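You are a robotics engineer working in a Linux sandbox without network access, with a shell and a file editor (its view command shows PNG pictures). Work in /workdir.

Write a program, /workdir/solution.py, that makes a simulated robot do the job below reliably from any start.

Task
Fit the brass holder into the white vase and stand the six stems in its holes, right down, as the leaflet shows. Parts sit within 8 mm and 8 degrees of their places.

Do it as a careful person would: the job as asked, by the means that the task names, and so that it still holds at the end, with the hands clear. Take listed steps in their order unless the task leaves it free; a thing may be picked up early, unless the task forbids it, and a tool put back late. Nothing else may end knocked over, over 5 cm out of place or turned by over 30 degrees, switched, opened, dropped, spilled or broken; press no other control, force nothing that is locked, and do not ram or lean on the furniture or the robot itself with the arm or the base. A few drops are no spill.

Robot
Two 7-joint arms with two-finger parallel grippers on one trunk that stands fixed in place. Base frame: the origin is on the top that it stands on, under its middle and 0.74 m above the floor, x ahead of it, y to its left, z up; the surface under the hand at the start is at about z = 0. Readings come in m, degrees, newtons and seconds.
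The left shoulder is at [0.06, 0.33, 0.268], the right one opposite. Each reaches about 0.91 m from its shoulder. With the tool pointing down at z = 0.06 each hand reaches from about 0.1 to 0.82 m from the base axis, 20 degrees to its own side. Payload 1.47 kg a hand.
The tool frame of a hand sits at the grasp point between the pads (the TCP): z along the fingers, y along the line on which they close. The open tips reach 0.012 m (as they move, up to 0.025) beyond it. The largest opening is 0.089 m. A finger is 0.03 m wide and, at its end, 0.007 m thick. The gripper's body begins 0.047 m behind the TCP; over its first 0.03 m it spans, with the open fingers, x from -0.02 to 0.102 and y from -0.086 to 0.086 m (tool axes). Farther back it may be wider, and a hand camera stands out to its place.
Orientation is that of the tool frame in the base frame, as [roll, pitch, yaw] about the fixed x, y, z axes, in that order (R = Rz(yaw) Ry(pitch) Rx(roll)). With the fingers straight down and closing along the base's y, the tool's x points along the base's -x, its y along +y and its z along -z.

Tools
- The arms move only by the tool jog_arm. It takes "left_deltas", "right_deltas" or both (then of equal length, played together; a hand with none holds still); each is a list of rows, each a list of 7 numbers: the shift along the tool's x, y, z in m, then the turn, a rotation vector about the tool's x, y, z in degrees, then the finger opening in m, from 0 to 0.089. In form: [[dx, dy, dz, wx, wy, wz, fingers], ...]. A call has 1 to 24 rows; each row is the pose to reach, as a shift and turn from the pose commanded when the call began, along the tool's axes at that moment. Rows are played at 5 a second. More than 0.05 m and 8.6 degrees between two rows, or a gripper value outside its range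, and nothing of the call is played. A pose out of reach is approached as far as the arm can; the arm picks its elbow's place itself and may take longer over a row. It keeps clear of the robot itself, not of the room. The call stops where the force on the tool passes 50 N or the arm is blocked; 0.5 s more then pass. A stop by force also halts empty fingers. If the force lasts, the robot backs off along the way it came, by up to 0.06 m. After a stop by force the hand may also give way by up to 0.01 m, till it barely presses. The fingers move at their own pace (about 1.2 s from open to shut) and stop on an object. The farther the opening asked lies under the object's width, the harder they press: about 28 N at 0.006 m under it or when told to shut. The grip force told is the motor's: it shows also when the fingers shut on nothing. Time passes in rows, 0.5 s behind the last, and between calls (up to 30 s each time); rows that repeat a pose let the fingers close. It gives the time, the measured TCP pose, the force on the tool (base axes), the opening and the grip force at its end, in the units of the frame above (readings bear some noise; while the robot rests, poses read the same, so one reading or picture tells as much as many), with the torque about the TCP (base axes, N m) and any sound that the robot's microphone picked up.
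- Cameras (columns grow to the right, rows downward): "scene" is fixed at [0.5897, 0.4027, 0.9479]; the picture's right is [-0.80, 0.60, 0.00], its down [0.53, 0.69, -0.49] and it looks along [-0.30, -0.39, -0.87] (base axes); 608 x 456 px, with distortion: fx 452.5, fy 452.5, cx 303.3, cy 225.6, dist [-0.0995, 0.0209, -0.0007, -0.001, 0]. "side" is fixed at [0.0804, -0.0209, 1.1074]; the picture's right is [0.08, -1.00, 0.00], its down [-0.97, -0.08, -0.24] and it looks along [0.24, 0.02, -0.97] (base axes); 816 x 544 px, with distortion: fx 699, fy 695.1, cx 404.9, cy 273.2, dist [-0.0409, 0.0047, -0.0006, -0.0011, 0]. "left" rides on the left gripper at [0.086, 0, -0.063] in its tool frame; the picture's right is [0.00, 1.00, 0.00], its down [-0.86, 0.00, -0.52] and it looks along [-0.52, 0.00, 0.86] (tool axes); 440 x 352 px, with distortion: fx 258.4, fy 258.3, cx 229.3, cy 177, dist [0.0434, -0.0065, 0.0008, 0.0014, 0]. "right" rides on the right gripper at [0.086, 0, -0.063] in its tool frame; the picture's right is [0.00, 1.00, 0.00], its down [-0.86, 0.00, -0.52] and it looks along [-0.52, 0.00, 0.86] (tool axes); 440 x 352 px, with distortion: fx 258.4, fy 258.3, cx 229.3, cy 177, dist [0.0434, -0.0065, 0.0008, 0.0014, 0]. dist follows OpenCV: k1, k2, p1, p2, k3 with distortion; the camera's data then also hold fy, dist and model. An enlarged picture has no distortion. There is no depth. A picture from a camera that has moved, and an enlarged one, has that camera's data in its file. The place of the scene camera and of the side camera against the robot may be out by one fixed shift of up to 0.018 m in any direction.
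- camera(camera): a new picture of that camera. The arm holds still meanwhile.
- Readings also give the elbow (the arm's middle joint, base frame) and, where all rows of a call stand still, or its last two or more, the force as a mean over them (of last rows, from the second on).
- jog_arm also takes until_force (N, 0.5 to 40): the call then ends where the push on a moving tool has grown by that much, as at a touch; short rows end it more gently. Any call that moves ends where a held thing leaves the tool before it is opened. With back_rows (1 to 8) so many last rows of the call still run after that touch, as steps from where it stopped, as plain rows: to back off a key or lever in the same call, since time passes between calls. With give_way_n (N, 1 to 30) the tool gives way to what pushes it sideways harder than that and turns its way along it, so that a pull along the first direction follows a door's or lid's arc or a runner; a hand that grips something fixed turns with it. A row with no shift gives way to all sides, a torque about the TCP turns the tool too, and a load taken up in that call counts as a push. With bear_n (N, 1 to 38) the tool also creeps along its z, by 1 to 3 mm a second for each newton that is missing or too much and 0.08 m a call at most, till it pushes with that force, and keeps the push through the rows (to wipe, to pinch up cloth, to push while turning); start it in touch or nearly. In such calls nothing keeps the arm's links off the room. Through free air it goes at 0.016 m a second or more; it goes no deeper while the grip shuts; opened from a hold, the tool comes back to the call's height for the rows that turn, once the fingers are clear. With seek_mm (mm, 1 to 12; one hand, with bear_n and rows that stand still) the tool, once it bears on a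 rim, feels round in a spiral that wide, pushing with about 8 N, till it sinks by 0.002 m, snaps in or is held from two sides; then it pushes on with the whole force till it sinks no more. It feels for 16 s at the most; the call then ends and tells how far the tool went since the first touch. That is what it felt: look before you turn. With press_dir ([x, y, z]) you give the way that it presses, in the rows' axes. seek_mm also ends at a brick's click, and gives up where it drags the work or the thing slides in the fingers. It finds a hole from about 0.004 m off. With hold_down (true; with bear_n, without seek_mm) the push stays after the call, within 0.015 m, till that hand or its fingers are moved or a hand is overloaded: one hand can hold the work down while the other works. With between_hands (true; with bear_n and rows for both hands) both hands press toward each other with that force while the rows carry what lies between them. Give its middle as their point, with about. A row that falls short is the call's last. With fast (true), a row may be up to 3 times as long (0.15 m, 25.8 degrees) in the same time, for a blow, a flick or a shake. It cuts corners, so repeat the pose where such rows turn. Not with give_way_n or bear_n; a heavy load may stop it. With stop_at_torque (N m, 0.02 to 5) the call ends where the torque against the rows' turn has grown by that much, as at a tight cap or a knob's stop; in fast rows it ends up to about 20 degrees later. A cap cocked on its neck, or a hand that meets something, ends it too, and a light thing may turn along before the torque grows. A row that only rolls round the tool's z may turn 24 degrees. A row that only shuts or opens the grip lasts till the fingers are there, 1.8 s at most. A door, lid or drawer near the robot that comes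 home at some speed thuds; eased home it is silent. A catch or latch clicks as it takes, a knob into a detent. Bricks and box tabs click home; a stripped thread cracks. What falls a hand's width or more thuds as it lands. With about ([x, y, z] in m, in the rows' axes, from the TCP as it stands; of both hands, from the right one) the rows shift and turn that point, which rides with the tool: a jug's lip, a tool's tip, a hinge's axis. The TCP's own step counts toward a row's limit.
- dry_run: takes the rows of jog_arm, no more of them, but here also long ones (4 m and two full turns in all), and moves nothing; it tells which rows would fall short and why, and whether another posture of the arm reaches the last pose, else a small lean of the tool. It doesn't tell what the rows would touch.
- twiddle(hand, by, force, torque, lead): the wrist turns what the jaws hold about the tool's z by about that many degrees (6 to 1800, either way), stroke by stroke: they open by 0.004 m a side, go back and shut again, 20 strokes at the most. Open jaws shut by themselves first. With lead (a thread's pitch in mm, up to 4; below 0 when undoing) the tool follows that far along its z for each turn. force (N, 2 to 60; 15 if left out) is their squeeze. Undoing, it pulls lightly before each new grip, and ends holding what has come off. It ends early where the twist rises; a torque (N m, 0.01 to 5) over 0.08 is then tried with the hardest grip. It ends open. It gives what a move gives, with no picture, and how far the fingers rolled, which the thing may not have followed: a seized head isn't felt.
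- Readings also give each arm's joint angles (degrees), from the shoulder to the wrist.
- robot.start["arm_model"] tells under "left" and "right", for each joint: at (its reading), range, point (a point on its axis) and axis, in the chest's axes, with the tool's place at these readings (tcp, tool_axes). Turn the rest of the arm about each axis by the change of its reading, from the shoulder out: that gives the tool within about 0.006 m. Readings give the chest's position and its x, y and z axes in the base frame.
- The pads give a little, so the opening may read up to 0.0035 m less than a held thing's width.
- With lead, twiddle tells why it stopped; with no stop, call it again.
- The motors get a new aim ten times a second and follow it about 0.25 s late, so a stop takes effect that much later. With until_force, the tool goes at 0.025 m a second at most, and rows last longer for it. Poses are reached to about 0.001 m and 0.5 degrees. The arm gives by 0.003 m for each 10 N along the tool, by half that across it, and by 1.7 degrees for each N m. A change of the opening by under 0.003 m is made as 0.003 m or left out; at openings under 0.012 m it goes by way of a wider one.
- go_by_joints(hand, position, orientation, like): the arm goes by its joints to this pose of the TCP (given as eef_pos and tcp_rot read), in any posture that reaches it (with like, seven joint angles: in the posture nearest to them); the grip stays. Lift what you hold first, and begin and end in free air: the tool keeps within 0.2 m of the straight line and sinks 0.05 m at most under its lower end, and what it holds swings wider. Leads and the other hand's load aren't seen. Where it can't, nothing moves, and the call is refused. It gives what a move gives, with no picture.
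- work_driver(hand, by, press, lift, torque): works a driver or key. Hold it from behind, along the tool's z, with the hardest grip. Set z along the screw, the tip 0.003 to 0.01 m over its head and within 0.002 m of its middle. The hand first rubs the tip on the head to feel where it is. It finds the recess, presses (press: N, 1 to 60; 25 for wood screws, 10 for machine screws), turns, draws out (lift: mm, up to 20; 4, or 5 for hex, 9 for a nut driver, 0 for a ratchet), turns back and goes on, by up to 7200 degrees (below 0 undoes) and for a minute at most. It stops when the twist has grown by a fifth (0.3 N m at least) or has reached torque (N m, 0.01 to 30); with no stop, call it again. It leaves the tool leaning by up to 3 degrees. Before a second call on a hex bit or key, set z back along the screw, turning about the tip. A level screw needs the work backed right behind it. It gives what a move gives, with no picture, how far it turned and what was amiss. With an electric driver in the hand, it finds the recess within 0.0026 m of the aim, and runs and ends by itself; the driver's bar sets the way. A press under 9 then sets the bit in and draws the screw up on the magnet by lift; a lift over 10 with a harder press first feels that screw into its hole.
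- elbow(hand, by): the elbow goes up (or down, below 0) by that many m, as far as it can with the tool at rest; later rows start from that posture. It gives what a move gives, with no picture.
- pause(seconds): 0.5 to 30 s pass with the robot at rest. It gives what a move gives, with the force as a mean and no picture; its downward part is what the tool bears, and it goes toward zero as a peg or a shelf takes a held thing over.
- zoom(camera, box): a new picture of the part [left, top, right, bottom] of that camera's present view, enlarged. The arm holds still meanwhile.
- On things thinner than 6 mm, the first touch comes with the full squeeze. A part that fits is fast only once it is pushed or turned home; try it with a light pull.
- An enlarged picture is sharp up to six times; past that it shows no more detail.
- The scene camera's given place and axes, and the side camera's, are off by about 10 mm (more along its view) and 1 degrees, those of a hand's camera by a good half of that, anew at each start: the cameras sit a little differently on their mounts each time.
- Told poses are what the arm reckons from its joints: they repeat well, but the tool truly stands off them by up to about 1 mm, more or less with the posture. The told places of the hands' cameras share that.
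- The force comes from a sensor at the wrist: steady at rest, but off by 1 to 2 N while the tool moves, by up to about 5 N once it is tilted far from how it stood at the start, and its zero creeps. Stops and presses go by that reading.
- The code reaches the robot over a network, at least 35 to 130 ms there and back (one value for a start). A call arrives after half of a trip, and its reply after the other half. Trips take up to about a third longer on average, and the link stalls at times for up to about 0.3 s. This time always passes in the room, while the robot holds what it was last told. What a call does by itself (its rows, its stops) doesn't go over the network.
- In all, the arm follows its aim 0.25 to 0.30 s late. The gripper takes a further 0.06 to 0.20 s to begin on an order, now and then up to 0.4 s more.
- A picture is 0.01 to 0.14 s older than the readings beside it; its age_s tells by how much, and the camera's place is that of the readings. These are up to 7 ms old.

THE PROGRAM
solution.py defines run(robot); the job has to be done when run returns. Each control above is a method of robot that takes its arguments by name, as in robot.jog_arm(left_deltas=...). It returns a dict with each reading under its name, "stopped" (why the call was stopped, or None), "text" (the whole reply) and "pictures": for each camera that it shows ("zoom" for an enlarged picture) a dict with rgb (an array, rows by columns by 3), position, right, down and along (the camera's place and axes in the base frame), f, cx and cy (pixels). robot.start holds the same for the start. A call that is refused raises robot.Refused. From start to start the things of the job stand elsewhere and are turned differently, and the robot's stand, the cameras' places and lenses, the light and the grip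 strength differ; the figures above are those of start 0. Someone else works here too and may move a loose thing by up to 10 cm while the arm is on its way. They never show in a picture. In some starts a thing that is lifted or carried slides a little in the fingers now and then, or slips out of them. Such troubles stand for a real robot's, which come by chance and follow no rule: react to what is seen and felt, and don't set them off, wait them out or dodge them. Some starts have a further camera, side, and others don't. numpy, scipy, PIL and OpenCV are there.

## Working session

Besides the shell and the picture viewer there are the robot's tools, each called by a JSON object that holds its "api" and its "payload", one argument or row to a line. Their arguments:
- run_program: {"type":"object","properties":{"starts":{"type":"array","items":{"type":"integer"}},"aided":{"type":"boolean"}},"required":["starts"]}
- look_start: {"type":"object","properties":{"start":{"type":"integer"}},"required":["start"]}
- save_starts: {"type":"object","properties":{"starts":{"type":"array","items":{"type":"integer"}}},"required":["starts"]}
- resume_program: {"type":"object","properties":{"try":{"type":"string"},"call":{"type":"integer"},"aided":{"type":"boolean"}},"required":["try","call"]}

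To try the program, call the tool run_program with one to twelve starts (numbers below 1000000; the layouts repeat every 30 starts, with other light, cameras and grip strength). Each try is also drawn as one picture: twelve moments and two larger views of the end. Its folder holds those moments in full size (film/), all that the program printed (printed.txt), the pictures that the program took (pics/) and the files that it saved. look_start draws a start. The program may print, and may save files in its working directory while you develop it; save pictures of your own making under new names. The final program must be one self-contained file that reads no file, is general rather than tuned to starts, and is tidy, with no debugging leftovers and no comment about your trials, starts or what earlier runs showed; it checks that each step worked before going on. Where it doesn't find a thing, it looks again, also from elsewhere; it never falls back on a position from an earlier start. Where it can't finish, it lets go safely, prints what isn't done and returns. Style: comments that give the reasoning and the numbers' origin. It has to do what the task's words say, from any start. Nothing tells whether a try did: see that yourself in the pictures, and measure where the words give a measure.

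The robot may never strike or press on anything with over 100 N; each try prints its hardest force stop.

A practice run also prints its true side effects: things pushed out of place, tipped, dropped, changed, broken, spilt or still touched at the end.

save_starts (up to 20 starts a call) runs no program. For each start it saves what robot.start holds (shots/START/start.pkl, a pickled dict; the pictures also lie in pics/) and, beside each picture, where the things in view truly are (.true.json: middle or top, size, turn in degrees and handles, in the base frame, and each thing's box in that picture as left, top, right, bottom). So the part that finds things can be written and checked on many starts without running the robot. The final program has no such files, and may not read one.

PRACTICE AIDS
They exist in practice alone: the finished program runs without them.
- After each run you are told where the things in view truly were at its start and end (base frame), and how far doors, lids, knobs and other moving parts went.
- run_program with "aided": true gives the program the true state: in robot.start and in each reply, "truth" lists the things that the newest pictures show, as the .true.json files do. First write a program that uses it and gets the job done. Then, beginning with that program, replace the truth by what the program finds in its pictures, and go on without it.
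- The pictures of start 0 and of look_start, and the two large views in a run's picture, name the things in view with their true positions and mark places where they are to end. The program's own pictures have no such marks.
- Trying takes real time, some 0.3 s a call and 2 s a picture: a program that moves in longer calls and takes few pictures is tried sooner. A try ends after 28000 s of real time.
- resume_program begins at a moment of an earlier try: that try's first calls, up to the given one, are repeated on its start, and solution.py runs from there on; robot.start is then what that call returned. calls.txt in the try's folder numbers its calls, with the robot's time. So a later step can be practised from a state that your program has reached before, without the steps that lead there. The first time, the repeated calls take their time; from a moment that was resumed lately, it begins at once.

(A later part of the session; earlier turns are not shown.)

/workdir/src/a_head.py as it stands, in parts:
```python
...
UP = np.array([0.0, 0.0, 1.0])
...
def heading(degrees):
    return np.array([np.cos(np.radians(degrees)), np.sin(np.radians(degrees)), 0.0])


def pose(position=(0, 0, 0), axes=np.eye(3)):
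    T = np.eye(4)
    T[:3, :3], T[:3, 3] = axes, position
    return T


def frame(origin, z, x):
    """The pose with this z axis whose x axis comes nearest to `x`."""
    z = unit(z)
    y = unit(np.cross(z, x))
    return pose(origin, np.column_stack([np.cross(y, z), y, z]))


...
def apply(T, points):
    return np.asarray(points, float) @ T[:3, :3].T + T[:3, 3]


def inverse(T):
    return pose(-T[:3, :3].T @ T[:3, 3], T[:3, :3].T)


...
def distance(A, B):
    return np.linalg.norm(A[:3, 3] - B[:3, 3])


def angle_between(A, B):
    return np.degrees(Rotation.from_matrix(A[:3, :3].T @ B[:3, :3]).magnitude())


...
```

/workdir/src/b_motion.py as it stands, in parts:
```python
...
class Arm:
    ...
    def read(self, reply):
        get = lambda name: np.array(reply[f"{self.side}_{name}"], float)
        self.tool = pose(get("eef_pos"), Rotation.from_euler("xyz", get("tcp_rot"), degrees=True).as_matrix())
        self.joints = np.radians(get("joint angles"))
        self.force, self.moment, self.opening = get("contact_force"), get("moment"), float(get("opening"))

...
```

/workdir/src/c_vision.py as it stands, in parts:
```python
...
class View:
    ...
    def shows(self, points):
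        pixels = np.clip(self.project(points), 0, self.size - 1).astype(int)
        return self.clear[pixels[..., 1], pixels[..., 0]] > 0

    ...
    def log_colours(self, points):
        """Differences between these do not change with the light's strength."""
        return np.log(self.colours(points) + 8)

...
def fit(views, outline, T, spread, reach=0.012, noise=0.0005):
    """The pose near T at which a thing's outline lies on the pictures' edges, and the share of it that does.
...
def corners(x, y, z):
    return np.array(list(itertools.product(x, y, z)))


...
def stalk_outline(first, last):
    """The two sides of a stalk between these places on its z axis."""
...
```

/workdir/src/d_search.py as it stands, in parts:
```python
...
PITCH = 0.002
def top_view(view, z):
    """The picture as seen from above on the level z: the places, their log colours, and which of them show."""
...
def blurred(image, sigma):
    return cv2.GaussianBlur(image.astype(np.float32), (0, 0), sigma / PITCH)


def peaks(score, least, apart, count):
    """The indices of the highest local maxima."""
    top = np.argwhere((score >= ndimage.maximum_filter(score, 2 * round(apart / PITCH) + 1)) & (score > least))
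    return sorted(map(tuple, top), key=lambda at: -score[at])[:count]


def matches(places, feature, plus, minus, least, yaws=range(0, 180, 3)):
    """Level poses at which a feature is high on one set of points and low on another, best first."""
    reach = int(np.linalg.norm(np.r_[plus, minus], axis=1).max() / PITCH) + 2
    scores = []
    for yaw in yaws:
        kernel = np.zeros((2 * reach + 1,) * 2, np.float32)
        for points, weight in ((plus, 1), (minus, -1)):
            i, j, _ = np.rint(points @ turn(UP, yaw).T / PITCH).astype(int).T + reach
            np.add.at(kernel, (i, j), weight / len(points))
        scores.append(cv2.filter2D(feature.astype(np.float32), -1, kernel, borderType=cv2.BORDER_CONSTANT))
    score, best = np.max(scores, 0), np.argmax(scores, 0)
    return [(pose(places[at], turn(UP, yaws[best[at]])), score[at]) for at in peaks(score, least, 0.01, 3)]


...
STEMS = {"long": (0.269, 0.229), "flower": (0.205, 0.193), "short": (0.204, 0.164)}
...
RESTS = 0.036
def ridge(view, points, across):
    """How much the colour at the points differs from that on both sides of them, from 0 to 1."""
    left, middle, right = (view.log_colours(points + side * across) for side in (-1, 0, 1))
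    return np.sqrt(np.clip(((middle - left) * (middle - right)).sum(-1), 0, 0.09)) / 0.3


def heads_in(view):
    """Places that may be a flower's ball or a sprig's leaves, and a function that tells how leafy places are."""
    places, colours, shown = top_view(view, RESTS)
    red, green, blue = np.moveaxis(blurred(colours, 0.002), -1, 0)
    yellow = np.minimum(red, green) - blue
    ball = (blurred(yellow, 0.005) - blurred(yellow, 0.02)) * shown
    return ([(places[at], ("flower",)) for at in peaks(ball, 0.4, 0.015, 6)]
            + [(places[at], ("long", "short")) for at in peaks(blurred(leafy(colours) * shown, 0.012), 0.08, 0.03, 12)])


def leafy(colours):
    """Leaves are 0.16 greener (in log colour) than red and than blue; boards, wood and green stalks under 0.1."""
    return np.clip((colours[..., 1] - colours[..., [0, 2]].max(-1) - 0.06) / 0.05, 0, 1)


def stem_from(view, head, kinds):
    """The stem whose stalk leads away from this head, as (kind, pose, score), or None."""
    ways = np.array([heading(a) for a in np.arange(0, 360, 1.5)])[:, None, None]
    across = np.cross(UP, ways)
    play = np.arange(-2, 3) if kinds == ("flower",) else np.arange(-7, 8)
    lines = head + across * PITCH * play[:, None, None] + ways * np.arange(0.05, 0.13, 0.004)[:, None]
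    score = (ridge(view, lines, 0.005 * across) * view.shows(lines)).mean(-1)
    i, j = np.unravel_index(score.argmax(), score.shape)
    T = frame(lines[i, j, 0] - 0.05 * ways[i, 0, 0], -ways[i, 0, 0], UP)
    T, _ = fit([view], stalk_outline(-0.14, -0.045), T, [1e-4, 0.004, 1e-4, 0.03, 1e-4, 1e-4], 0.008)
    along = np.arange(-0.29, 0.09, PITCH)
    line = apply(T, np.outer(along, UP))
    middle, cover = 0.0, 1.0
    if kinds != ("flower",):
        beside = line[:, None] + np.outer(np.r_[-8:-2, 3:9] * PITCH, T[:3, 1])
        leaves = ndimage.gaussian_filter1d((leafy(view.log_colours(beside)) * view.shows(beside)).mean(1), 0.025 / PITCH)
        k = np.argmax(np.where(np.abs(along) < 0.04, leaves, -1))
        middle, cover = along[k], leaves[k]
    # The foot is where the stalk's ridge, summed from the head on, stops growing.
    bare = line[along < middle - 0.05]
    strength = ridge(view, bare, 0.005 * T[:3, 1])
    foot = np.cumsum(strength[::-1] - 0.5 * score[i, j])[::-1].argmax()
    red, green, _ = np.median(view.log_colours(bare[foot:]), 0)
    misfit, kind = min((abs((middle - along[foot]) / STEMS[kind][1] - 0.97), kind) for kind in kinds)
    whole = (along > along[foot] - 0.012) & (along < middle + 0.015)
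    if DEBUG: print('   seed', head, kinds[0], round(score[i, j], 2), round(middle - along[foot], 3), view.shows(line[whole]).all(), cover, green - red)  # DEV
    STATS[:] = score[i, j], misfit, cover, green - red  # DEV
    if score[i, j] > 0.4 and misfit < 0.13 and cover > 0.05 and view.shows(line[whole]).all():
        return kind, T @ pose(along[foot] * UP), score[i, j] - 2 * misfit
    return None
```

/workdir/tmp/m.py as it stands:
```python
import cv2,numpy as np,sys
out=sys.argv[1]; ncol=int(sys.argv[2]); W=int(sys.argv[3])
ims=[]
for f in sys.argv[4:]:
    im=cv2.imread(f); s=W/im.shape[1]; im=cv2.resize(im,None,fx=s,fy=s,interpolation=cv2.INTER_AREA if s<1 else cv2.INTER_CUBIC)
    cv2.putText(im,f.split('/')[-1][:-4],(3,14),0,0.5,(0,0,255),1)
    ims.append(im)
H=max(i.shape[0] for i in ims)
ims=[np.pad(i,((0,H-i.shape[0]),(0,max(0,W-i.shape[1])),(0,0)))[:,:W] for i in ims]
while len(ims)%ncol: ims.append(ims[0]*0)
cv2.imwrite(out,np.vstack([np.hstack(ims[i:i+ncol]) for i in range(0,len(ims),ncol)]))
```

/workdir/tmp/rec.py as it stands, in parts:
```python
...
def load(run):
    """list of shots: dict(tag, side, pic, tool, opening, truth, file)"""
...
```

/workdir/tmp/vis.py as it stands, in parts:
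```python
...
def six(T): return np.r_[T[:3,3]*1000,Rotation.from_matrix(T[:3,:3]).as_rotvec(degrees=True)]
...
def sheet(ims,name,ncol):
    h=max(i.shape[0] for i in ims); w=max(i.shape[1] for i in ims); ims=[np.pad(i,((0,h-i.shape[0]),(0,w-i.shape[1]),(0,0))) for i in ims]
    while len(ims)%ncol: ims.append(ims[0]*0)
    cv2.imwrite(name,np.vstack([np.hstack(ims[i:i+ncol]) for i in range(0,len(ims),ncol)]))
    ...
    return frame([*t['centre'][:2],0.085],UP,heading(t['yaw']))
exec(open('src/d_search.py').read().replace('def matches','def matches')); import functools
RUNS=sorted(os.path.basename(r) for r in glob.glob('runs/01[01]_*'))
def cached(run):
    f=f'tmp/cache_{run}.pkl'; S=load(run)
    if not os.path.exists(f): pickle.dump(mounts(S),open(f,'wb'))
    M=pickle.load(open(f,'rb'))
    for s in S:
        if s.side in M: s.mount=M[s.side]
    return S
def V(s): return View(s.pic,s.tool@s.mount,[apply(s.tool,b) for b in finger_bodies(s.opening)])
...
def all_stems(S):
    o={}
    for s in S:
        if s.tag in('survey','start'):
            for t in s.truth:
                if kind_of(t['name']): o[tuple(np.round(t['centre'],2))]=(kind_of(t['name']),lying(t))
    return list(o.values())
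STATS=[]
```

View /workdir/tmp/v.png

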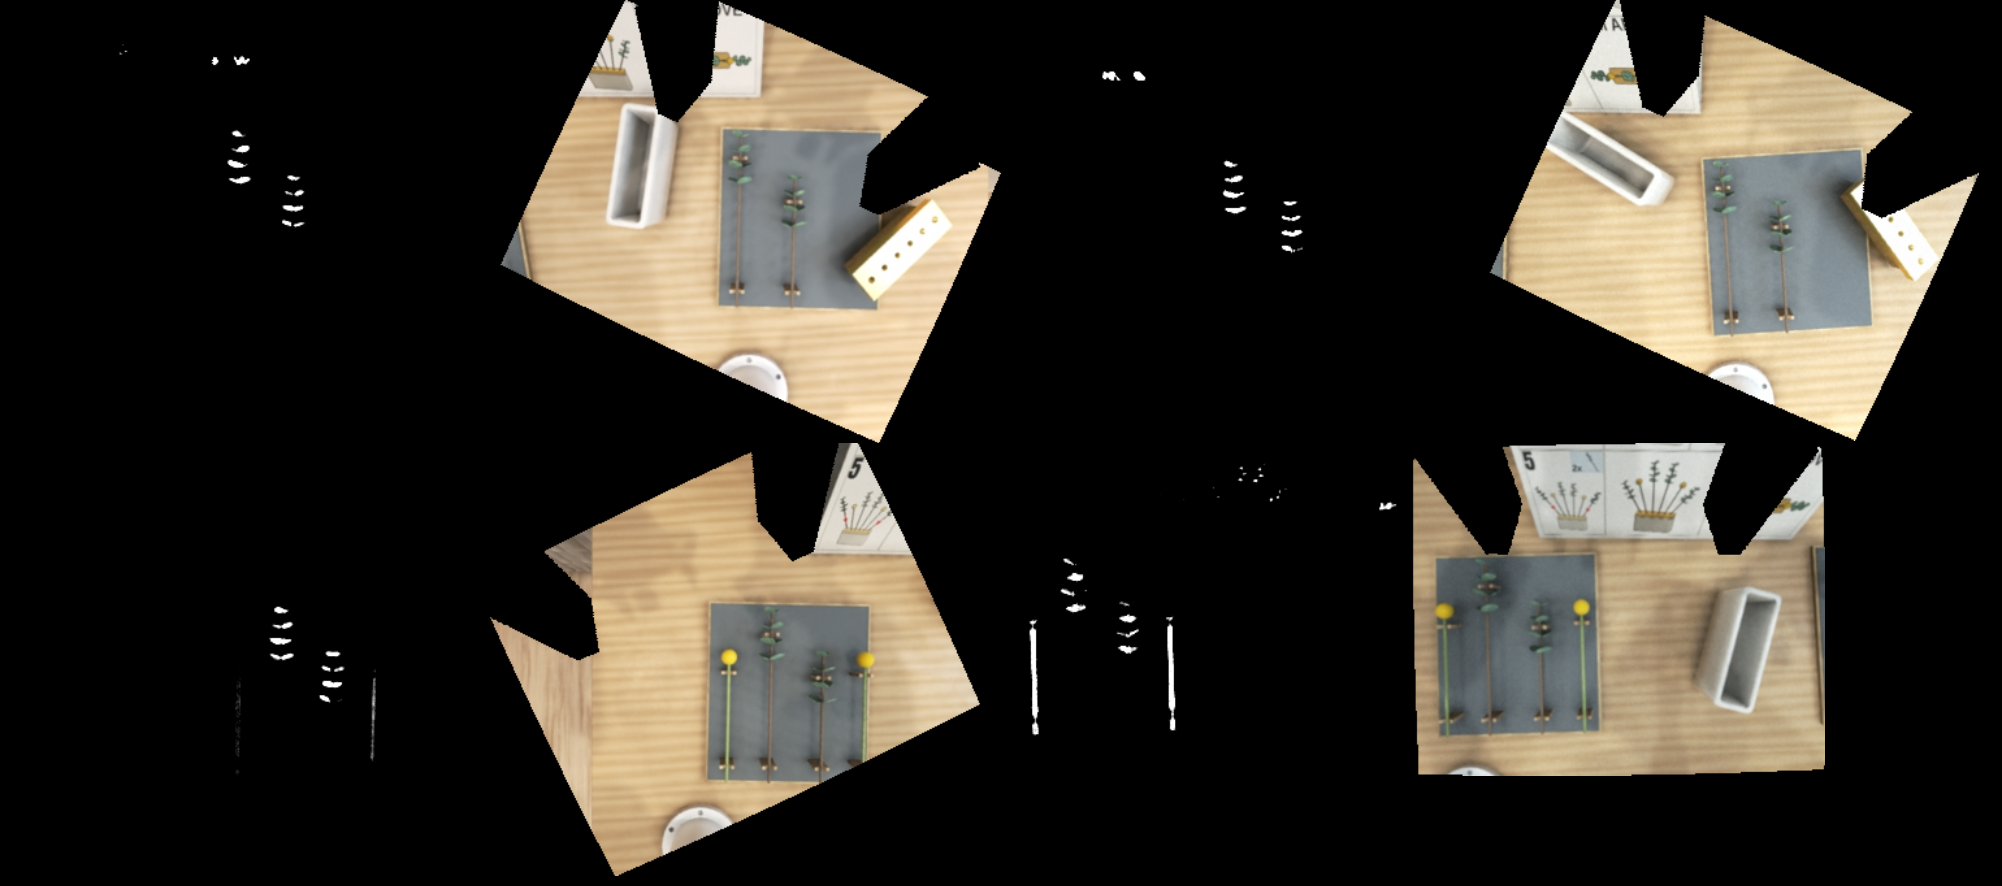

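```bash
cd /workdir; export OMP_NUM_THREADS=1 OPENBLAS_NUM_THREADS=1
python - <<'E'
s=open('src/d_search.py').read()
i=s.index("def heads_in(view)")
s=s[:i]+'''def leafy(colours):
    """Leaves are 0.16 greener (in log colour) than red and than blue; boards and wood under 0.06."""
    return np.clip((colours[..., 1] - colours[..., [0, 2]].max(-1) - 0.06) / 0.05, 0, 1)


def heads_in(view):
    """What may be a flower's ball or a sprig's leaves: the place, the ways its stalk may lead, and the kinds."""
    places, colours, shown = top_view(view, RESTS)
    yellow = colours[..., :2].min(-1) - colours[..., 2]
    ball = (blurred(yellow, 0.005) - blurred(yellow, 0.02)) * shown
    for at in peaks(ball, 0.4, 0.015, 6):
        yield places[at], np.arange(0, 360, 1.5), ("flower",)
    # The leaves fill a patch of 0.08 by 0.03 m along the stalk.
    along, beside = np.arange(-0.04, 0.041, PITCH), np.array([-0.012, -0.008, -0.004, 0.004, 0.008, 0.012])
    around = np.r_[corners(along + 0.06 * np.sign(along), beside, (0,)), corners(along, beside + 0.018 * np.sign(beside), (0,))]
    for T, _ in matches(places, blurred(leafy(colours) * shown, 0.004), corners(along, beside, (0,)), around, 0.06,
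                        range(0, 180, 6), 8):
        yaw = np.degrees(np.arctan2(T[1, 0], T[0, 0]))
        yield T[:3, 3], yaw + np.r_[-15:15.1:1.5, 165:195.1:1.5], ("short", "long")


def stems_in(view):
    """The stems that lie in a picture from above, as (kind, pose, score)."""
    for head, yaws, kinds in heads_in(view):
        ways = np.array([heading(yaw) for yaw in yaws])[:, None, None]
        across = np.cross(UP, ways)
        lines = head + across * np.arange(-0.0045, 0.005, 0.0015)[:, None, None] + ways * np.arange(0.05, 0.13, 0.004)[:, None]
        score = (ridge(view, lines, 0.005 * across) * view.shows(lines)).mean(-1)
        i, j = np.unravel_index(score.argmax(), score.shape)
        if score[i, j] < 0.35:
            continue
        T = frame(lines[i, j, 0] - 0.05 * ways[i, 0, 0], -ways[i, 0, 0], UP)
        T, _ = fit([view], stalk_outline(-0.14, -0.045), T, [1e-4, 0.002, 1e-4, 0.02, 1e-4, 1e-4], 0.005)
        line = lambda first, last: apply(T, np.outer(np.arange(first, last, PITCH), UP))
        stalk = lambda first, last: ridge(view, line(first, last), 0.005 * T[:3, 1]).mean()
        # Whether the stalk goes on past a short sprig's foot tells the sprigs apart.
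        more = stalk(-0.222, -0.182) / score[i, j]
        kind = kinds[-1] if more > 0.5 else kinds[0]
        foot = -STEMS[kind][1]
        leaves = np.mean([leafy(view.log_colours(line(-0.04, 0.04) + side * T[:3, 1])).mean() for side in (-0.008, 0.008)])
        red, green, _ = np.median(view.log_colours(line(-0.13, -0.05)), 0)
        STATS[:] = score[i, j], more, leaves, green - red, stalk(foot, -0.045), stalk(foot - 0.04, foot - 0.01) # DEV
        if view.shows(line(-0.21 if kind == "short" else foot, 0.01 if kind == "flower" else 0.04)).all() and (kind == "flower" or leaves > 0.05):
            yield kind, T @ pose(foot * UP), stalk(foot, -0.045)
'''
s=s.replace("def matches(places, feature, plus, minus, least, yaws=range(0, 180, 3)):","def matches(places, feature, plus, minus, least, yaws=range(0, 180, 3), count=3):").replace("peaks(score, least, 0.01, 3)","peaks(score, least, 0.01, count)")
open('src/d_search.py','w').write(s)
E
cat > tmp/t8.py <<'E'
exec(open('tmp/vis.py').read())
E={'flower':[],'long':[],'short':[]}; G={'flower':[],'long':[],'short':[]}
for run in RUNS:
    S=cached(run); T=all_stems(S); n=[[] for _ in T]; bad=[]; t=time.time()
    for s in S:
        if s.tag=='survey':
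            v=V(s)
            for kind,P,sc in stems_in(v):
                d=[distance(P,U)+0.002*angle_between(P,U) for k,U in T]; i=np.argmin(d)
                if d[i]<0.02 and T[i][0]==kind: n[i].append(round(float(sc),2)); E[kind].append(six(inverse(T[i][1])@P)); G[kind].append(list(STATS))
                else: bad.append(f'\n     {s.file[-13:]} {kind} {P[:2,3]} {T[i][0]} {d[i]:.3f} {np.array(STATS)}')
    print(run[4:],round(time.time()-t),' '.join(k[0][0]+str(len(x))+':'+str(max(x,default=0)) for k,x in zip(T,n)),*bad)
for k,g in G.items():
    e=np.array(E[k]); print(k,e.mean(0),e.std(0),np.abs(e).max(0)); print(k,np.percentile(g,[0,5,50,95,100],axis=0).T.round(2).tolist())
E
python tmp/t8.py
```

```text
start62 2 f2:0.97 l1:0.6 s2:0.64 f3:0.99 l1:0.67 s3:0.62 
     /008_left.png short [0.26 0.21] long 0.065 [ 0.68  0.48  0.28 -0.04  0.56  0.23] 
     012_right.png flower [ 0.4  -0.21] long 0.227 [ 0.57  1.37  0.02 -0.03  0.56  0.75] 
     012_right.png short [ 0.57 -0.07] flower 0.553 [ 0.44  0.02  0.15 -0.18  0.28  0.01] 
     012_right.png short [ 0.4  -0.04] flower 0.362 [ 0.43  0.    0.16 -0.14  0.33  0.  ]
start64 2 f2:0.96 l1:0.67 s2:0.67 f3:0.99 l2:0.63 s2:0.67 
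     /006_left.png short [ 0.35 -0.01] flower 0.373 [ 0.41  0.09  0.21 -0.15  0.34  0.19] 
     /008_left.png short [0.45 0.12] flower 0.605 [ 0.69  0.27  0.26 -0.09  0.8   0.42] 
     /008_left.png short [ 0.35 -0.  ] flower 0.373 [ 0.47  0.05  0.19 -0.15  0.35  0.  ] 
     /008_left.png short [0.4  0.32] flower 0.414 [0.36 0.14 0.08 0.06 0.27 0.01] 
     /008_left.png long [0.3  0.01] flower 0.277 [0.38 0.76 0.17 0.07 0.21 0.02] 
     012_right.png flower [ 0.58 -0.03] flower 0.583 [ 0.65  0.27  0.22 -0.22  0.19  0.35] 
     012_right.png short [ 0.25 -0.36] long 0.067 [ 1.    0.41  0.23 -0.02  0.53  0.43]
start65 2 f2:0.97 l1:0.71 s2:0.68 f3:0.99 l1:0.64 s3:0.66 
     /006_left.png short [0.25 0.29] long 0.066 [ 0.76  0.27  0.23 -0.06  0.66  0.33] 
     /008_left.png short [0.43 0.14] flower 0.602 [0.71 0.08 0.5  0.06 0.57 0.07] 
     /008_left.png long [0.47 0.13] flower 0.629 [1.   0.52 0.06 0.07 0.5  0.06] 
     /008_left.png short [0.36 0.01] flower 0.390 [ 0.4   0.44  0.1  -0.13  0.37  0.26] 
     012_right.png short [ 0.27 -0.28] long 0.072 [ 0.8   0.46  0.17 -0.06  0.68  0.28] 
     012_right.png short [ 0.4  -0.31] long 0.275 [0.4  0.   0.05 0.13 0.25 0.  ]
start66 2 f2:0.97 l1:0.76 s2:0.57 f3:1.0 l3:0.88 s3:0.75 
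     /006_left.png short [0.48 0.34] flower 0.598 [0.7  0.06 0.46 0.08 0.39 0.05] 
     /006_left.png short [0.45 0.13] flower 0.570 [1.   0.02 0.07 0.09 0.69 0.02] 
     /008_left.png short [0.49 0.12] flower 0.608 [0.71 0.02 0.39 0.02 0.62 0.01] 
     /008_left.png short [0.5  0.34] flower 0.613 [0.65 0.   0.39 0.06 0.37 0.01] 
     012_right.png long [ 0.32 -0.28] long 0.138 [ 0.6   1.66  0.06 -0.21  0.83  1.  ]
start68 2 f2:0.98 l1:0.65 s0:0 f2:0.97 l2:0.79 s3:0.73 
     /006_left.png short [0.4 0.3] flower 0.615 [0.6  0.11 0.49 0.08 0.28 0.09] 
     /008_left.png short [0.45 0.08] flower 0.607 [ 0.43  0.1   0.21 -0.09  0.2   0.04] 
     012_right.png flower [ 0.65 -0.07] flower 0.713 [ 0.47  0.03  0.14 -0.02  0.32  0.02]
start69 2 f2:0.98 l2:0.7 s0:0 f2:0.97 l2:0.94 s2:0.69 
     012_right.png flower [ 0.58 -0.04] flower 0.602 [ 0.64  0.28  0.19 -0.15  0.16  0.35] 
     012_right.png short [ 0.58 -0.05] flower 0.602 [ 0.51  0.42  0.26 -0.    0.08  0.27]
start70 2 f1:0.97 l1:0.6 s2:0.83 f2:0.99 l2:0.95 s2:0.54 
     /008_left.png short [0.23 0.16] long 0.067 [ 0.63  0.24  0.28 -0.1   0.6   0.03] 
     012_right.png flower [ 0.43 -0.31] long 0.252 [ 0.47  0.25  0.04 -0.12  0.24  0.18] 
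     012_right.png short [0.45 0.08] flower 0.609 [0.72 0.02 0.48 0.05 0.35 0.02] 
     014_right.png short [ 0.3  -0.36] long 0.065 [0.77 0.41 0.26 0.01 0.36 0.28]
start71 2 f2:0.98 l2:0.68 s2:0.74 f3:0.99 l2:0.87 s3:0.92 
     012_right.png flower [ 0.58 -0.02] flower 0.579 [ 0.64  0.41  0.21 -0.04  0.15  0.45] 
     012_right.png short [ 0.59 -0.04] flower 0.598 [ 0.5   0.36  0.21 -0.18  0.49  0.1 ]
start72 2 f2:0.96 l1:0.5 s2:0.77 f3:0.99 l2:0.82 s2:0.7 
     012_right.png flower [ 0.65 -0.  ] long 0.659 [ 0.39  0.02  0.14 -0.06  0.34  0.  ] 
     012_right.png flower [ 0.59 -0.07] long 0.535 [ 0.63  0.33  0.02 -0.14  0.36  0.54]
start73 2 f2:0.97 l2:0.73 s2:0.58 f2:0.97 l2:0.54 s3:0.61 
     012_right.png short [ 0.56 -0.08] flower 0.536 [ 0.38  0.02  0.11 -0.2   0.28  0.01] 
     012_right.png short [ 0.39 -0.02] flower 0.339 [0.41 0.31 0.14 0.04 0.18 0.08]
start74 2 f2:0.98 l1:0.6 s2:0.69 f3:0.98 l2:0.92 s2:0.75 
     /008_left.png short [0.27 0.29] long 0.065 [ 0.92  0.29  0.28 -0.04  0.32  0.08] 
     012_right.png flower [ 0.6  -0.04] flower 0.613 [ 0.57  0.25  0.   -0.11  0.33  0.35] 
     012_right.png long [0.6  0.01] flower 0.591 [ 0.45  0.66  0.19 -0.06  0.17  0.11] 
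     012_right.png short [ 0.52 -0.25] long 0.629 [ 0.36  0.06  0.11 -0.23  0.17  0.03]
start75 2 f2:0.98 l1:0.56 s2:0.69 f3:0.99 l1:0.71 s1:0.26 
     012_right.png short [ 0.28 -0.28] long 0.067 [ 1.    0.22  0.24 -0.09  0.42  0.28] 
     014_right.png flower [ 0.56 -0.45] short 0.584 [ 0.65  0.01  0.17 -0.2   0.12  0.09] 
     014_right.png short [ 0.56 -0.43] short 0.583 [ 0.51  0.08  0.22 -0.14  0.22  0.1 ]
start76 2 f2:0.98 l2:0.63 s2:0.7 f3:0.97 l1:0.47 s3:0.93 
     012_right.png flower [ 0.58 -0.06] flower 0.553 [ 0.65  0.09  0.07 -0.17  0.07  0.13] 
     012_right.png short [ 0.59 -0.08] flower 0.572 [ 0.49  0.41  0.17 -0.04  0.15  0.14] 
     014_right.png short [ 0.28 -0.33] long 0.063 [ 0.65  0.42  0.31 -0.05  0.53  0.16]
start77 2 f2:0.98 l2:0.6 s3:0.78 f3:1.0 l0:0 s3:0.89 
     012_right.png flower [ 0.65 -0.01] flower 0.662 [0.46 0.06 0.11 0.02 0.34 0.02] 
     014_right.png short [ 0.62 -0.31] long 0.750 [ 0.59  0.    0.15 -0.09  0.25  0.  ]
start78 2 f2:0.95 l1:0.66 s1:0.7 f2:0.98 l3:0.92 s3:0.84 
     /008_left.png short [0.22 0.22] long 0.064 [ 0.76  0.47  0.31 -0.07  0.63  0.31]
start79 2 f2:0.94 l2:0.59 s1:0.71 f2:0.97 l2:0.46 s3:0.93 
     /008_left.png short [0.24 0.15] long 0.065 [ 0.88  0.23  0.28 -0.04  0.5   0.34] 
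     /008_left.png short [0.43 0.24] flower 0.619 [0.52 0.09 0.32 0.04 0.31 0.06] 
     012_right.png short [ 0.29 -0.35] long 0.066 [ 1.    0.02  0.24 -0.03  0.21  0.05]
start80 2 f2:0.98 l2:0.85 s2:0.71 f3:0.99 l1:0.62 s3:0.9 
     012_right.png flower [ 0.65 -0.03] flower 0.662 [ 0.42  0.05  0.2  -0.01  0.24  0.02] 
     012_right.png short [ 0.26 -0.32] long 0.066 [1.   0.41 0.15 0.   0.43 0.54]
start81 2 f2:0.98 l1:0.42 s1:0.68 f2:0.83 l2:0.73 s3:0.9 
     /006_left.png short [0.26 0.21] long 0.065 [0.88 0.48 0.33 0.02 0.89 0.57] 
     /008_left.png short [0.4  0.27] flower 0.422 [0.36 0.2  0.12 0.08 0.3  0.06] 
     012_right.png flower [0.58 0.  ] flower 0.574 [ 0.73  0.31  0.25 -0.02  0.28  0.45]
flower [-0.    0.18 -1.2  -0.23  0.   -0.  ] [0.   2.1  1.05 0.34 0.   0.  ] [0.01 6.27 3.64 1.07 0.   0.  ]
flower [[0.93, 1.0, 1.0, 1.0, 1.0], [0.0, 0.15, 0.28, 0.34, 0.37], [0.0, 0.0, 0.0, 0.04, 0.07], [-0.0, 0.03, 0.07, 0.12, 0.13], [0.05, 0.46, 0.97, 0.99, 1.0], [0.0, 0.0, 0.02, 0.06, 0.08]]
long [ 0.    0.14 -0.93  0.02  0.   -0.  ] [0.   1.99 1.7  0.43 0.   0.  ] [0.   5.42 4.94 1.46 0.   0.  ]
long [[0.49, 0.53, 0.72, 1.0, 1.0], [0.5, 0.59, 0.95, 1.36, 1.5], [0.15, 0.2, 0.28, 0.37, 0.46], [-0.17, -0.14, -0.09, -0.0, 0.06], [0.14, 0.41, 0.65, 0.92, 0.95], [0.0, 0.0, 0.02, 0.04, 0.05]]
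short [ 0.   -0.13 -1.29 -0.    0.    0.  ] [0.   2.21 3.62 0.82 0.   0.  ] [ 0.01  6.8  15.25  2.96  0.    0.  ]
short [[0.51, 0.58, 0.79, 1.0, 1.0], [0.0, 0.0, 0.02, 0.07, 0.1], [0.1, 0.13, 0.25, 0.34, 0.37], [-0.15, -0.13, -0.08, 0.02, 0.06], [0.06, 0.23, 0.65, 0.9, 0.93], [0.0, 0.0, 0.02, 0.05, 0.06]]
```

```bash
cd /workdir; export OMP_NUM_THREADS=1 OPENBLAS_NUM_THREADS=1
python - <<'E'
s=open('src/d_search.py').read()
i=s.index("def stems_in(view)")
s=s[:i]+'''def best_stalk(view, head, yaws, along):
    """Of the lines that lead away from next to the head, the one that looks most like a stalk: a point, its yaw, its ridge."""
    ways = np.array([heading(yaw) for yaw in yaws])[:, None, None]
    across = np.cross(UP, ways)
    starts = head + across * np.arange(-0.004, 0.0041, 0.001)[:, None, None]
    lines = starts + ways * along[:, None]
    strength = ridge(view, lines, 0.005 * across) * view.shows(lines)
    i, j = np.unravel_index(strength.sum(-1).argmax(), strength.shape[:2])
    return starts[i, j, 0], yaws[i], strength[i, j]


def stems_in(view):
    """The stems that lie in a picture from above, as (kind, pose, score)."""
    along = np.arange(0.05, 0.222, 0.003)
    near, far = along < 0.135, along > 0.18
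    for head, yaws, kinds in heads_in(view):
        _, yaw, _ = best_stalk(view, head, yaws, along[near])
        head, yaw, strength = best_stalk(view, head, yaw + np.arange(-4, 4.1, 0.25), along)
        way, score = heading(yaw), strength[near].mean()
        # Whether the stalk goes on past a short sprig's foot tells the sprigs apart.
        kind = kinds[-1] if strength[far].mean() > 0.3 * score else kinds[0]
        line = lambda first, last: head + np.outer(np.arange(first, last, PITCH), way)
        leaves = [leafy(view.log_colours(line(-0.04, 0.04) + side * np.cross(UP, way))).mean() for side in (-0.008, 0.008)]
        red, green, _ = np.median(view.log_colours(line(0.05, 0.135)), 0)
        STATS[:] = score, strength[far].mean() / max(score, 0.01), min(leaves), green - red, np.percentile(strength[near], 20)  # DEV
        right = score > 0.7 and green > red - 0.03 if kind == "flower" else score > 0.45 and green < red and min(leaves) > 0.05
        if right and view.shows(line(-0.01 if kind == "flower" else -0.04, 0.21)).all():
            yield kind, frame(head + STEMS[kind][1] * way, -way, UP), score
'''
open('src/d_search.py','w').write(s)
E
python tmp/t8.py
```

```text
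start62 1 f2:1.0 l2:0.69 s2:0.74 f2:1.0 l2:0.63 s3:0.97
start64 1 f2:1.0 l1:0.9 s2:0.78 f2:1.0 l3:1.0 s2:0.9 
     /008_left.png short [ 0.36 -0.  ] flower 0.374 [ 0.46  0.04  0.12 -0.15  0.43]
start65 1 f2:1.0 l2:0.76 s1:0.66 f2:1.0 l2:0.73 s3:0.89
start66 1 f2:1.0 l1:0.88 s2:0.71 f3:1.0 l3:1.0 s3:0.84
start68 1 f2:1.0 l2:0.8 s0:0 f2:1.0 l2:0.82 s3:0.75
start69 1 f2:1.0 l2:0.75 s1:0.78 f2:1.0 l2:0.99 s2:0.86
start70 1 f1:1.0 l2:0.62 s2:0.89 f2:1.0 l3:1.0 s2:0.94
start71 1 f1:1.0 l2:0.66 s2:0.82 f3:1.0 l2:0.99 s3:0.97
start72 1 f2:1.0 l1:0.94 s2:0.88 f2:1.0 l2:0.92 s2:0.85
start73 1 f2:1.0 l2:0.96 s2:0.86 f2:1.0 l2:0.54 s3:1.0
start74 1 f2:1.0 l2:0.94 s2:0.85 f3:1.0 l2:0.99 s2:0.86
start75 1 f2:1.0 l1:0.9 s2:0.87 f3:1.0 l2:1.0 s1:0.75
start76 1 f2:1.0 l2:0.95 s2:0.84 f2:1.0 l2:0.66 s3:0.93
start77 1 f2:1.0 l2:0.79 s3:0.76 f3:1.0 l1:0.52 s3:1.0 
     014_right.png long [ 0.69 -0.31] long 0.815 [ 0.62  1.3   0.16 -0.12  0.  ]
start78 1 f2:1.0 l2:0.76 s1:0.8 f2:1.0 l3:0.99 s3:0.88
start79 1 f2:1.0 l3:0.9 s1:0.77 f2:1.0 l3:1.0 s3:0.89
start80 1 f2:1.0 l2:0.96 s2:0.84 f3:1.0 l3:1.0 s3:0.88
start81 1 f2:1.0 l2:0.8 s1:0.72 f2:1.0 l2:0.99 s3:0.98
flower [ 0.    0.46 -1.16 -0.13  0.    0.  ] [0.   1.45 1.07 0.61 0.   0.  ] [0.   5.63 3.51 1.5  0.   0.  ]
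flower [[0.98, 1.0, 1.0, 1.0, 1.0], [0.22, 0.25, 0.3, 0.36, 0.41], [0.0, 0.0, 0.0, 0.0, 0.0], [0.01, 0.04, 0.07, 0.12, 0.13], [0.97, 1.0, 1.0, 1.0, 1.0]]
long [ 0.   -0.03 -0.89  0.04  0.    0.  ] [0.   1.36 1.62 0.47 0.   0.  ] [0.   3.62 4.91 1.25 0.   0.  ]
long [[0.5, 0.54, 0.75, 1.0, 1.0], [0.7, 0.73, 1.08, 1.44, 1.56], [0.13, 0.16, 0.25, 0.34, 0.43], [-0.16, -0.14, -0.09, -0.03, -0.01], [0.44, 0.48, 0.64, 1.0, 1.0]]
short [ 0.   -0.2  -1.26  0.02  0.    0.  ] [0.   1.32 3.6  0.78 0.   0.  ] [ 0.    3.39 15.11  2.5   0.    0.  ]
short [[0.55, 0.62, 0.78, 0.97, 1.0], [0.0, 0.01, 0.02, 0.08, 0.09], [0.07, 0.09, 0.23, 0.33, 0.35], [-0.15, -0.14, -0.09, -0.04, -0.03], [0.42, 0.46, 0.63, 1.0, 1.0]]
```

```bash
cd /workdir; export OMP_NUM_THREADS=1 OPENBLAS_NUM_THREADS=1
cat > tmp/t10.py <<'E'
exec(open('tmp/vis.py').read())
src=open('src/d_search.py').read().replace("        right = score","        print('  ',head.round(3),round(yaw),kind,np.array(STATS),view.shows(line(-0.04,0.21)).all())\n        right = score"); exec(src)
ims=[]
for a in sys.argv[1:]:
    run,name=a.split(':')
    S=cached([r for r in RUNS if r.endswith('start'+run)][0])
    s=[s for s in S if name in s.file][0]; v=V(s); print(a)
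    list(stems_in(v))
    places,colours,shown=top_view(v,RESTS)
    im=np.clip(np.exp(colours)-8,0,255).astype(np.uint8)[...,::-1]*shown[...,None]
    lf=(leafy(colours)*shown*255).astype(np.uint8)
    im=np.hstack([im,cv2.cvtColor(lf,cv2.COLOR_GRAY2BGR)])
    ims.append(cv2.resize(im[::-1,::-1],None,fx=1.3,fy=1.3))
sheet(ims,'tmp/v.png',2)
E
python tmp/t10.py 68:006_ 68:008_ 79:006_ 79:008_
```

```text
68:006_
   [0.34 0.28 0.04] 190 flower [1.   0.26 0.   0.11 1.  ] True
   [0.38 0.08 0.04] 190 flower [1.   0.27 0.   0.11 1.  ] True
   [0.24 0.26 0.04] 373 short [0.56 0.19 0.   0.08 0.13] True
   [0.28 0.06 0.04] 360 short [0.61 0.03 0.   0.06 0.1 ] True
   [0.39 0.23 0.04] 191 long [ 0.75  1.09  0.19 -0.07  0.68] True
   [0.34 0.14 0.04] 191 short [ 0.79  0.02  0.19 -0.07  0.57] False
   [0.34 0.1  0.04] 271 long [ 0.27  1.27  0.09 -0.09  0.09] True
   [0.34 0.25 0.04] 329 short [0.36 0.23 0.08 0.07 0.  ] True
68:008_
   [0.38 0.08 0.04] 190 flower [0.92 0.   0.   0.1  0.9 ] False
   [0.34 0.28 0.04] 190 flower [1.   0.23 0.   0.11 1.  ] True
   [0.24 0.27 0.04] 369 short [0.6  0.1  0.   0.09 0.  ] True
   [0.39 0.23 0.04] 190 long [ 0.8   0.98  0.18 -0.05  0.65] True
   [0.3  0.06 0.04] 10 short [ 0.46  0.1   0.   -0.08  0.  ] True
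   [0.29 0.07 0.04] 6 short [0.49 0.05 0.   0.04 0.  ] True
   [0.34 0.14 0.04] 190 short [ 0.84  0.    0.16 -0.06  1.  ] False
   [0.33 0.11 0.04] 273 short [ 0.42  0.    0.03 -0.11  0.35] False
   [0.33 0.25 0.04] 294 long [0.23 0.46 0.   0.1  0.  ] True
79:006_
   [0.39 0.03 0.04] 189 flower [1.   0.26 0.   0.1  1.  ] True
   [0.36 0.23 0.04] 188 flower [1.   0.25 0.   0.1  1.  ] True
   [0.4  0.17 0.04] 188 long [ 0.53  1.56  0.31 -0.07  0.44] True
   [0.35 0.08 0.04] 186 short [ 0.77  0.06  0.22 -0.05  0.6 ] True
   [0.32 0.01 0.04] 186 short [0.8  0.01 0.   0.07 0.63] False
   [0.25 0.21 0.04] 10 short [0.68 0.12 0.   0.09 0.27] True
   [0.28 0.22 0.04] 188 short [0.7  0.   0.   0.07 0.09] False
   [0.33 0.05 0.04] 272 long [ 0.33  0.33  0.08 -0.14  0.29] True
79:008_
   [0.39 0.03 0.04] 188 flower [0.93 0.   0.   0.08 0.95] False
   [0.36 0.23 0.04] 188 flower [1.   0.27 0.   0.09 1.  ] True
   [0.4  0.18 0.04] 188 long [ 0.9   0.71  0.21 -0.06  0.81] True
   [0.35 0.08 0.04] 185 short [ 0.89  0.    0.13 -0.04  0.82] False
   [0.26 0.22 0.04] 10 short [0.47 0.2  0.   0.04 0.  ] True
   [0.35 0.06 0.04] 82 short [0.43 0.19 0.04 0.06 0.05] True
   [0.33 0.06 0.04] 272 short [ 0.39  0.    0.01 -0.16  0.33] False
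   [0.31 0.01 0.04] 8 short [ 0.31  0.2   0.   -0.11  0.  ] True
   [0.31 0.02 0.04] 191 short [0.22 0.   0.   0.02 0.  ] False
```

View /workdir/tmp/v.png

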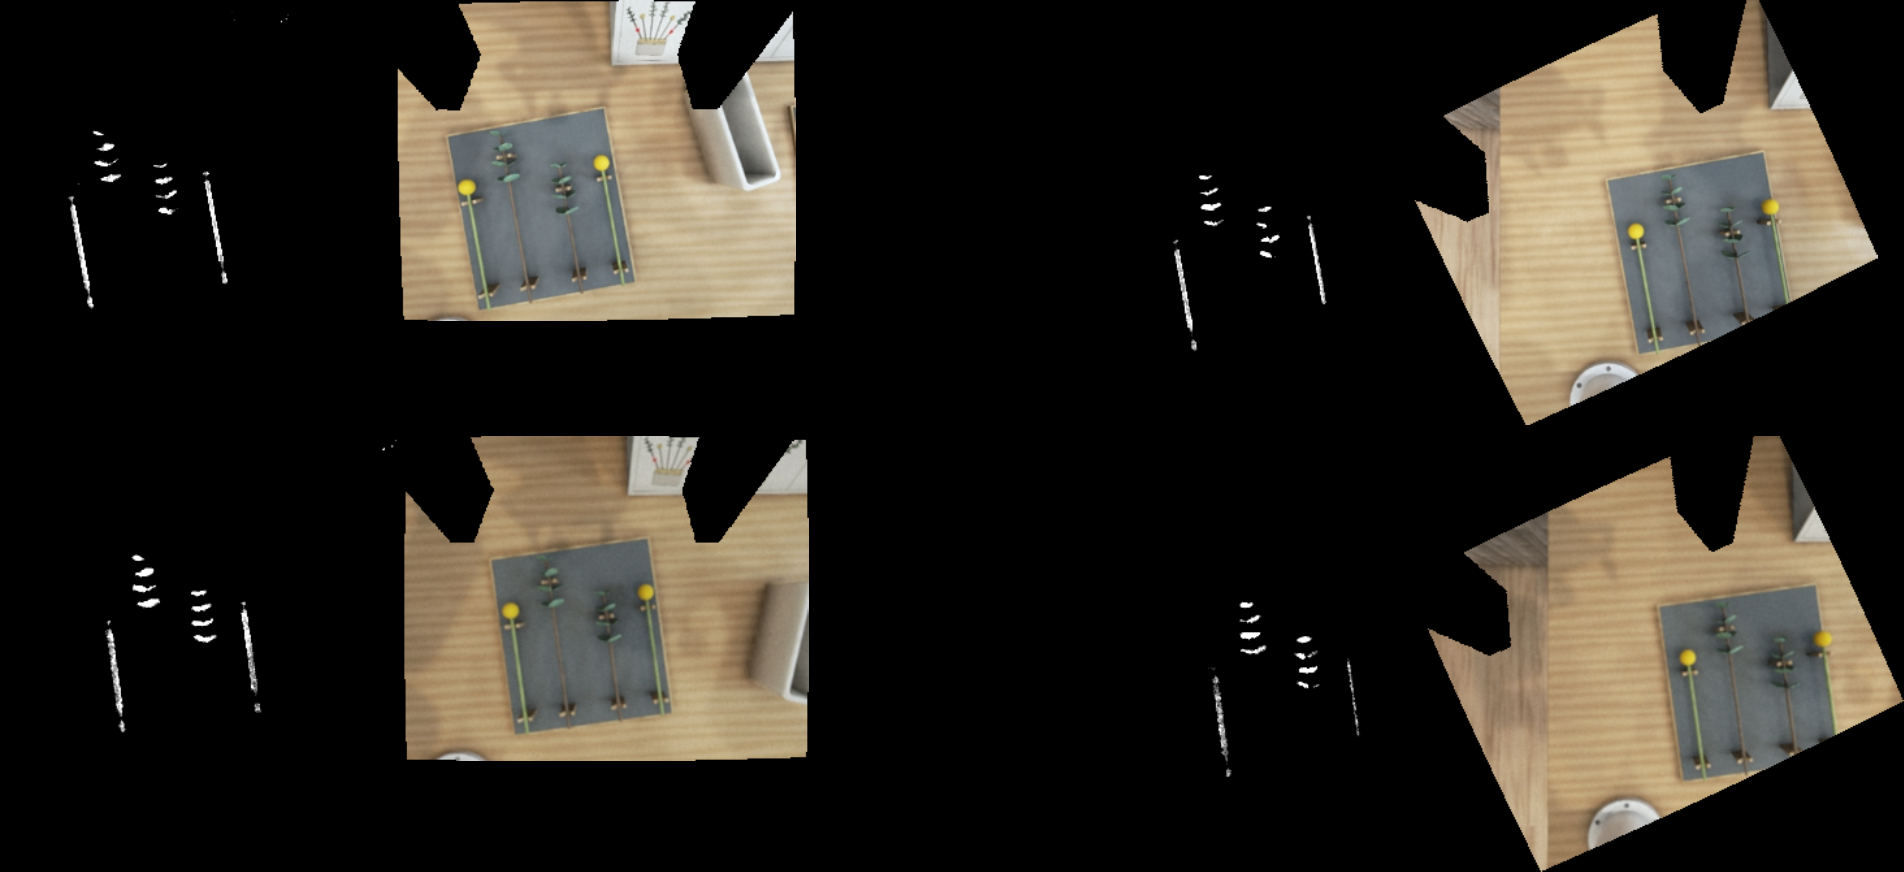

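```bash
cd /workdir; export OMP_NUM_THREADS=1 OPENBLAS_NUM_THREADS=1
python - <<'E'
s=open('src/d_search.py').read()
s=s.replace("near, far = along < 0.135, along > 0.18","near, far = along < 0.135, along > 0.18").replace("-0.04, 0.21)).all()","-0.04, 0.2)).all()").replace("strength[far].mean() > 0.3 * score","strength[far].mean() > 0.25 * score")
open('src/d_search.py','w').write(s)
E
python - <<'E'
exec(open('tmp/vis.py').read())
S=load('011_start73')
tags=['stem_side','stem_over','stem_gripped','hole_look','hole_pre','hole_in']
fs=[]
for k in (0,2,4):
    fs+=[[s.file for s in S if s.tag==t][k] for t in tags]
os.system('python tmp/m.py tmp/v.png 6 330 '+' '.join(fs))
E
```

```text
(no output)
```

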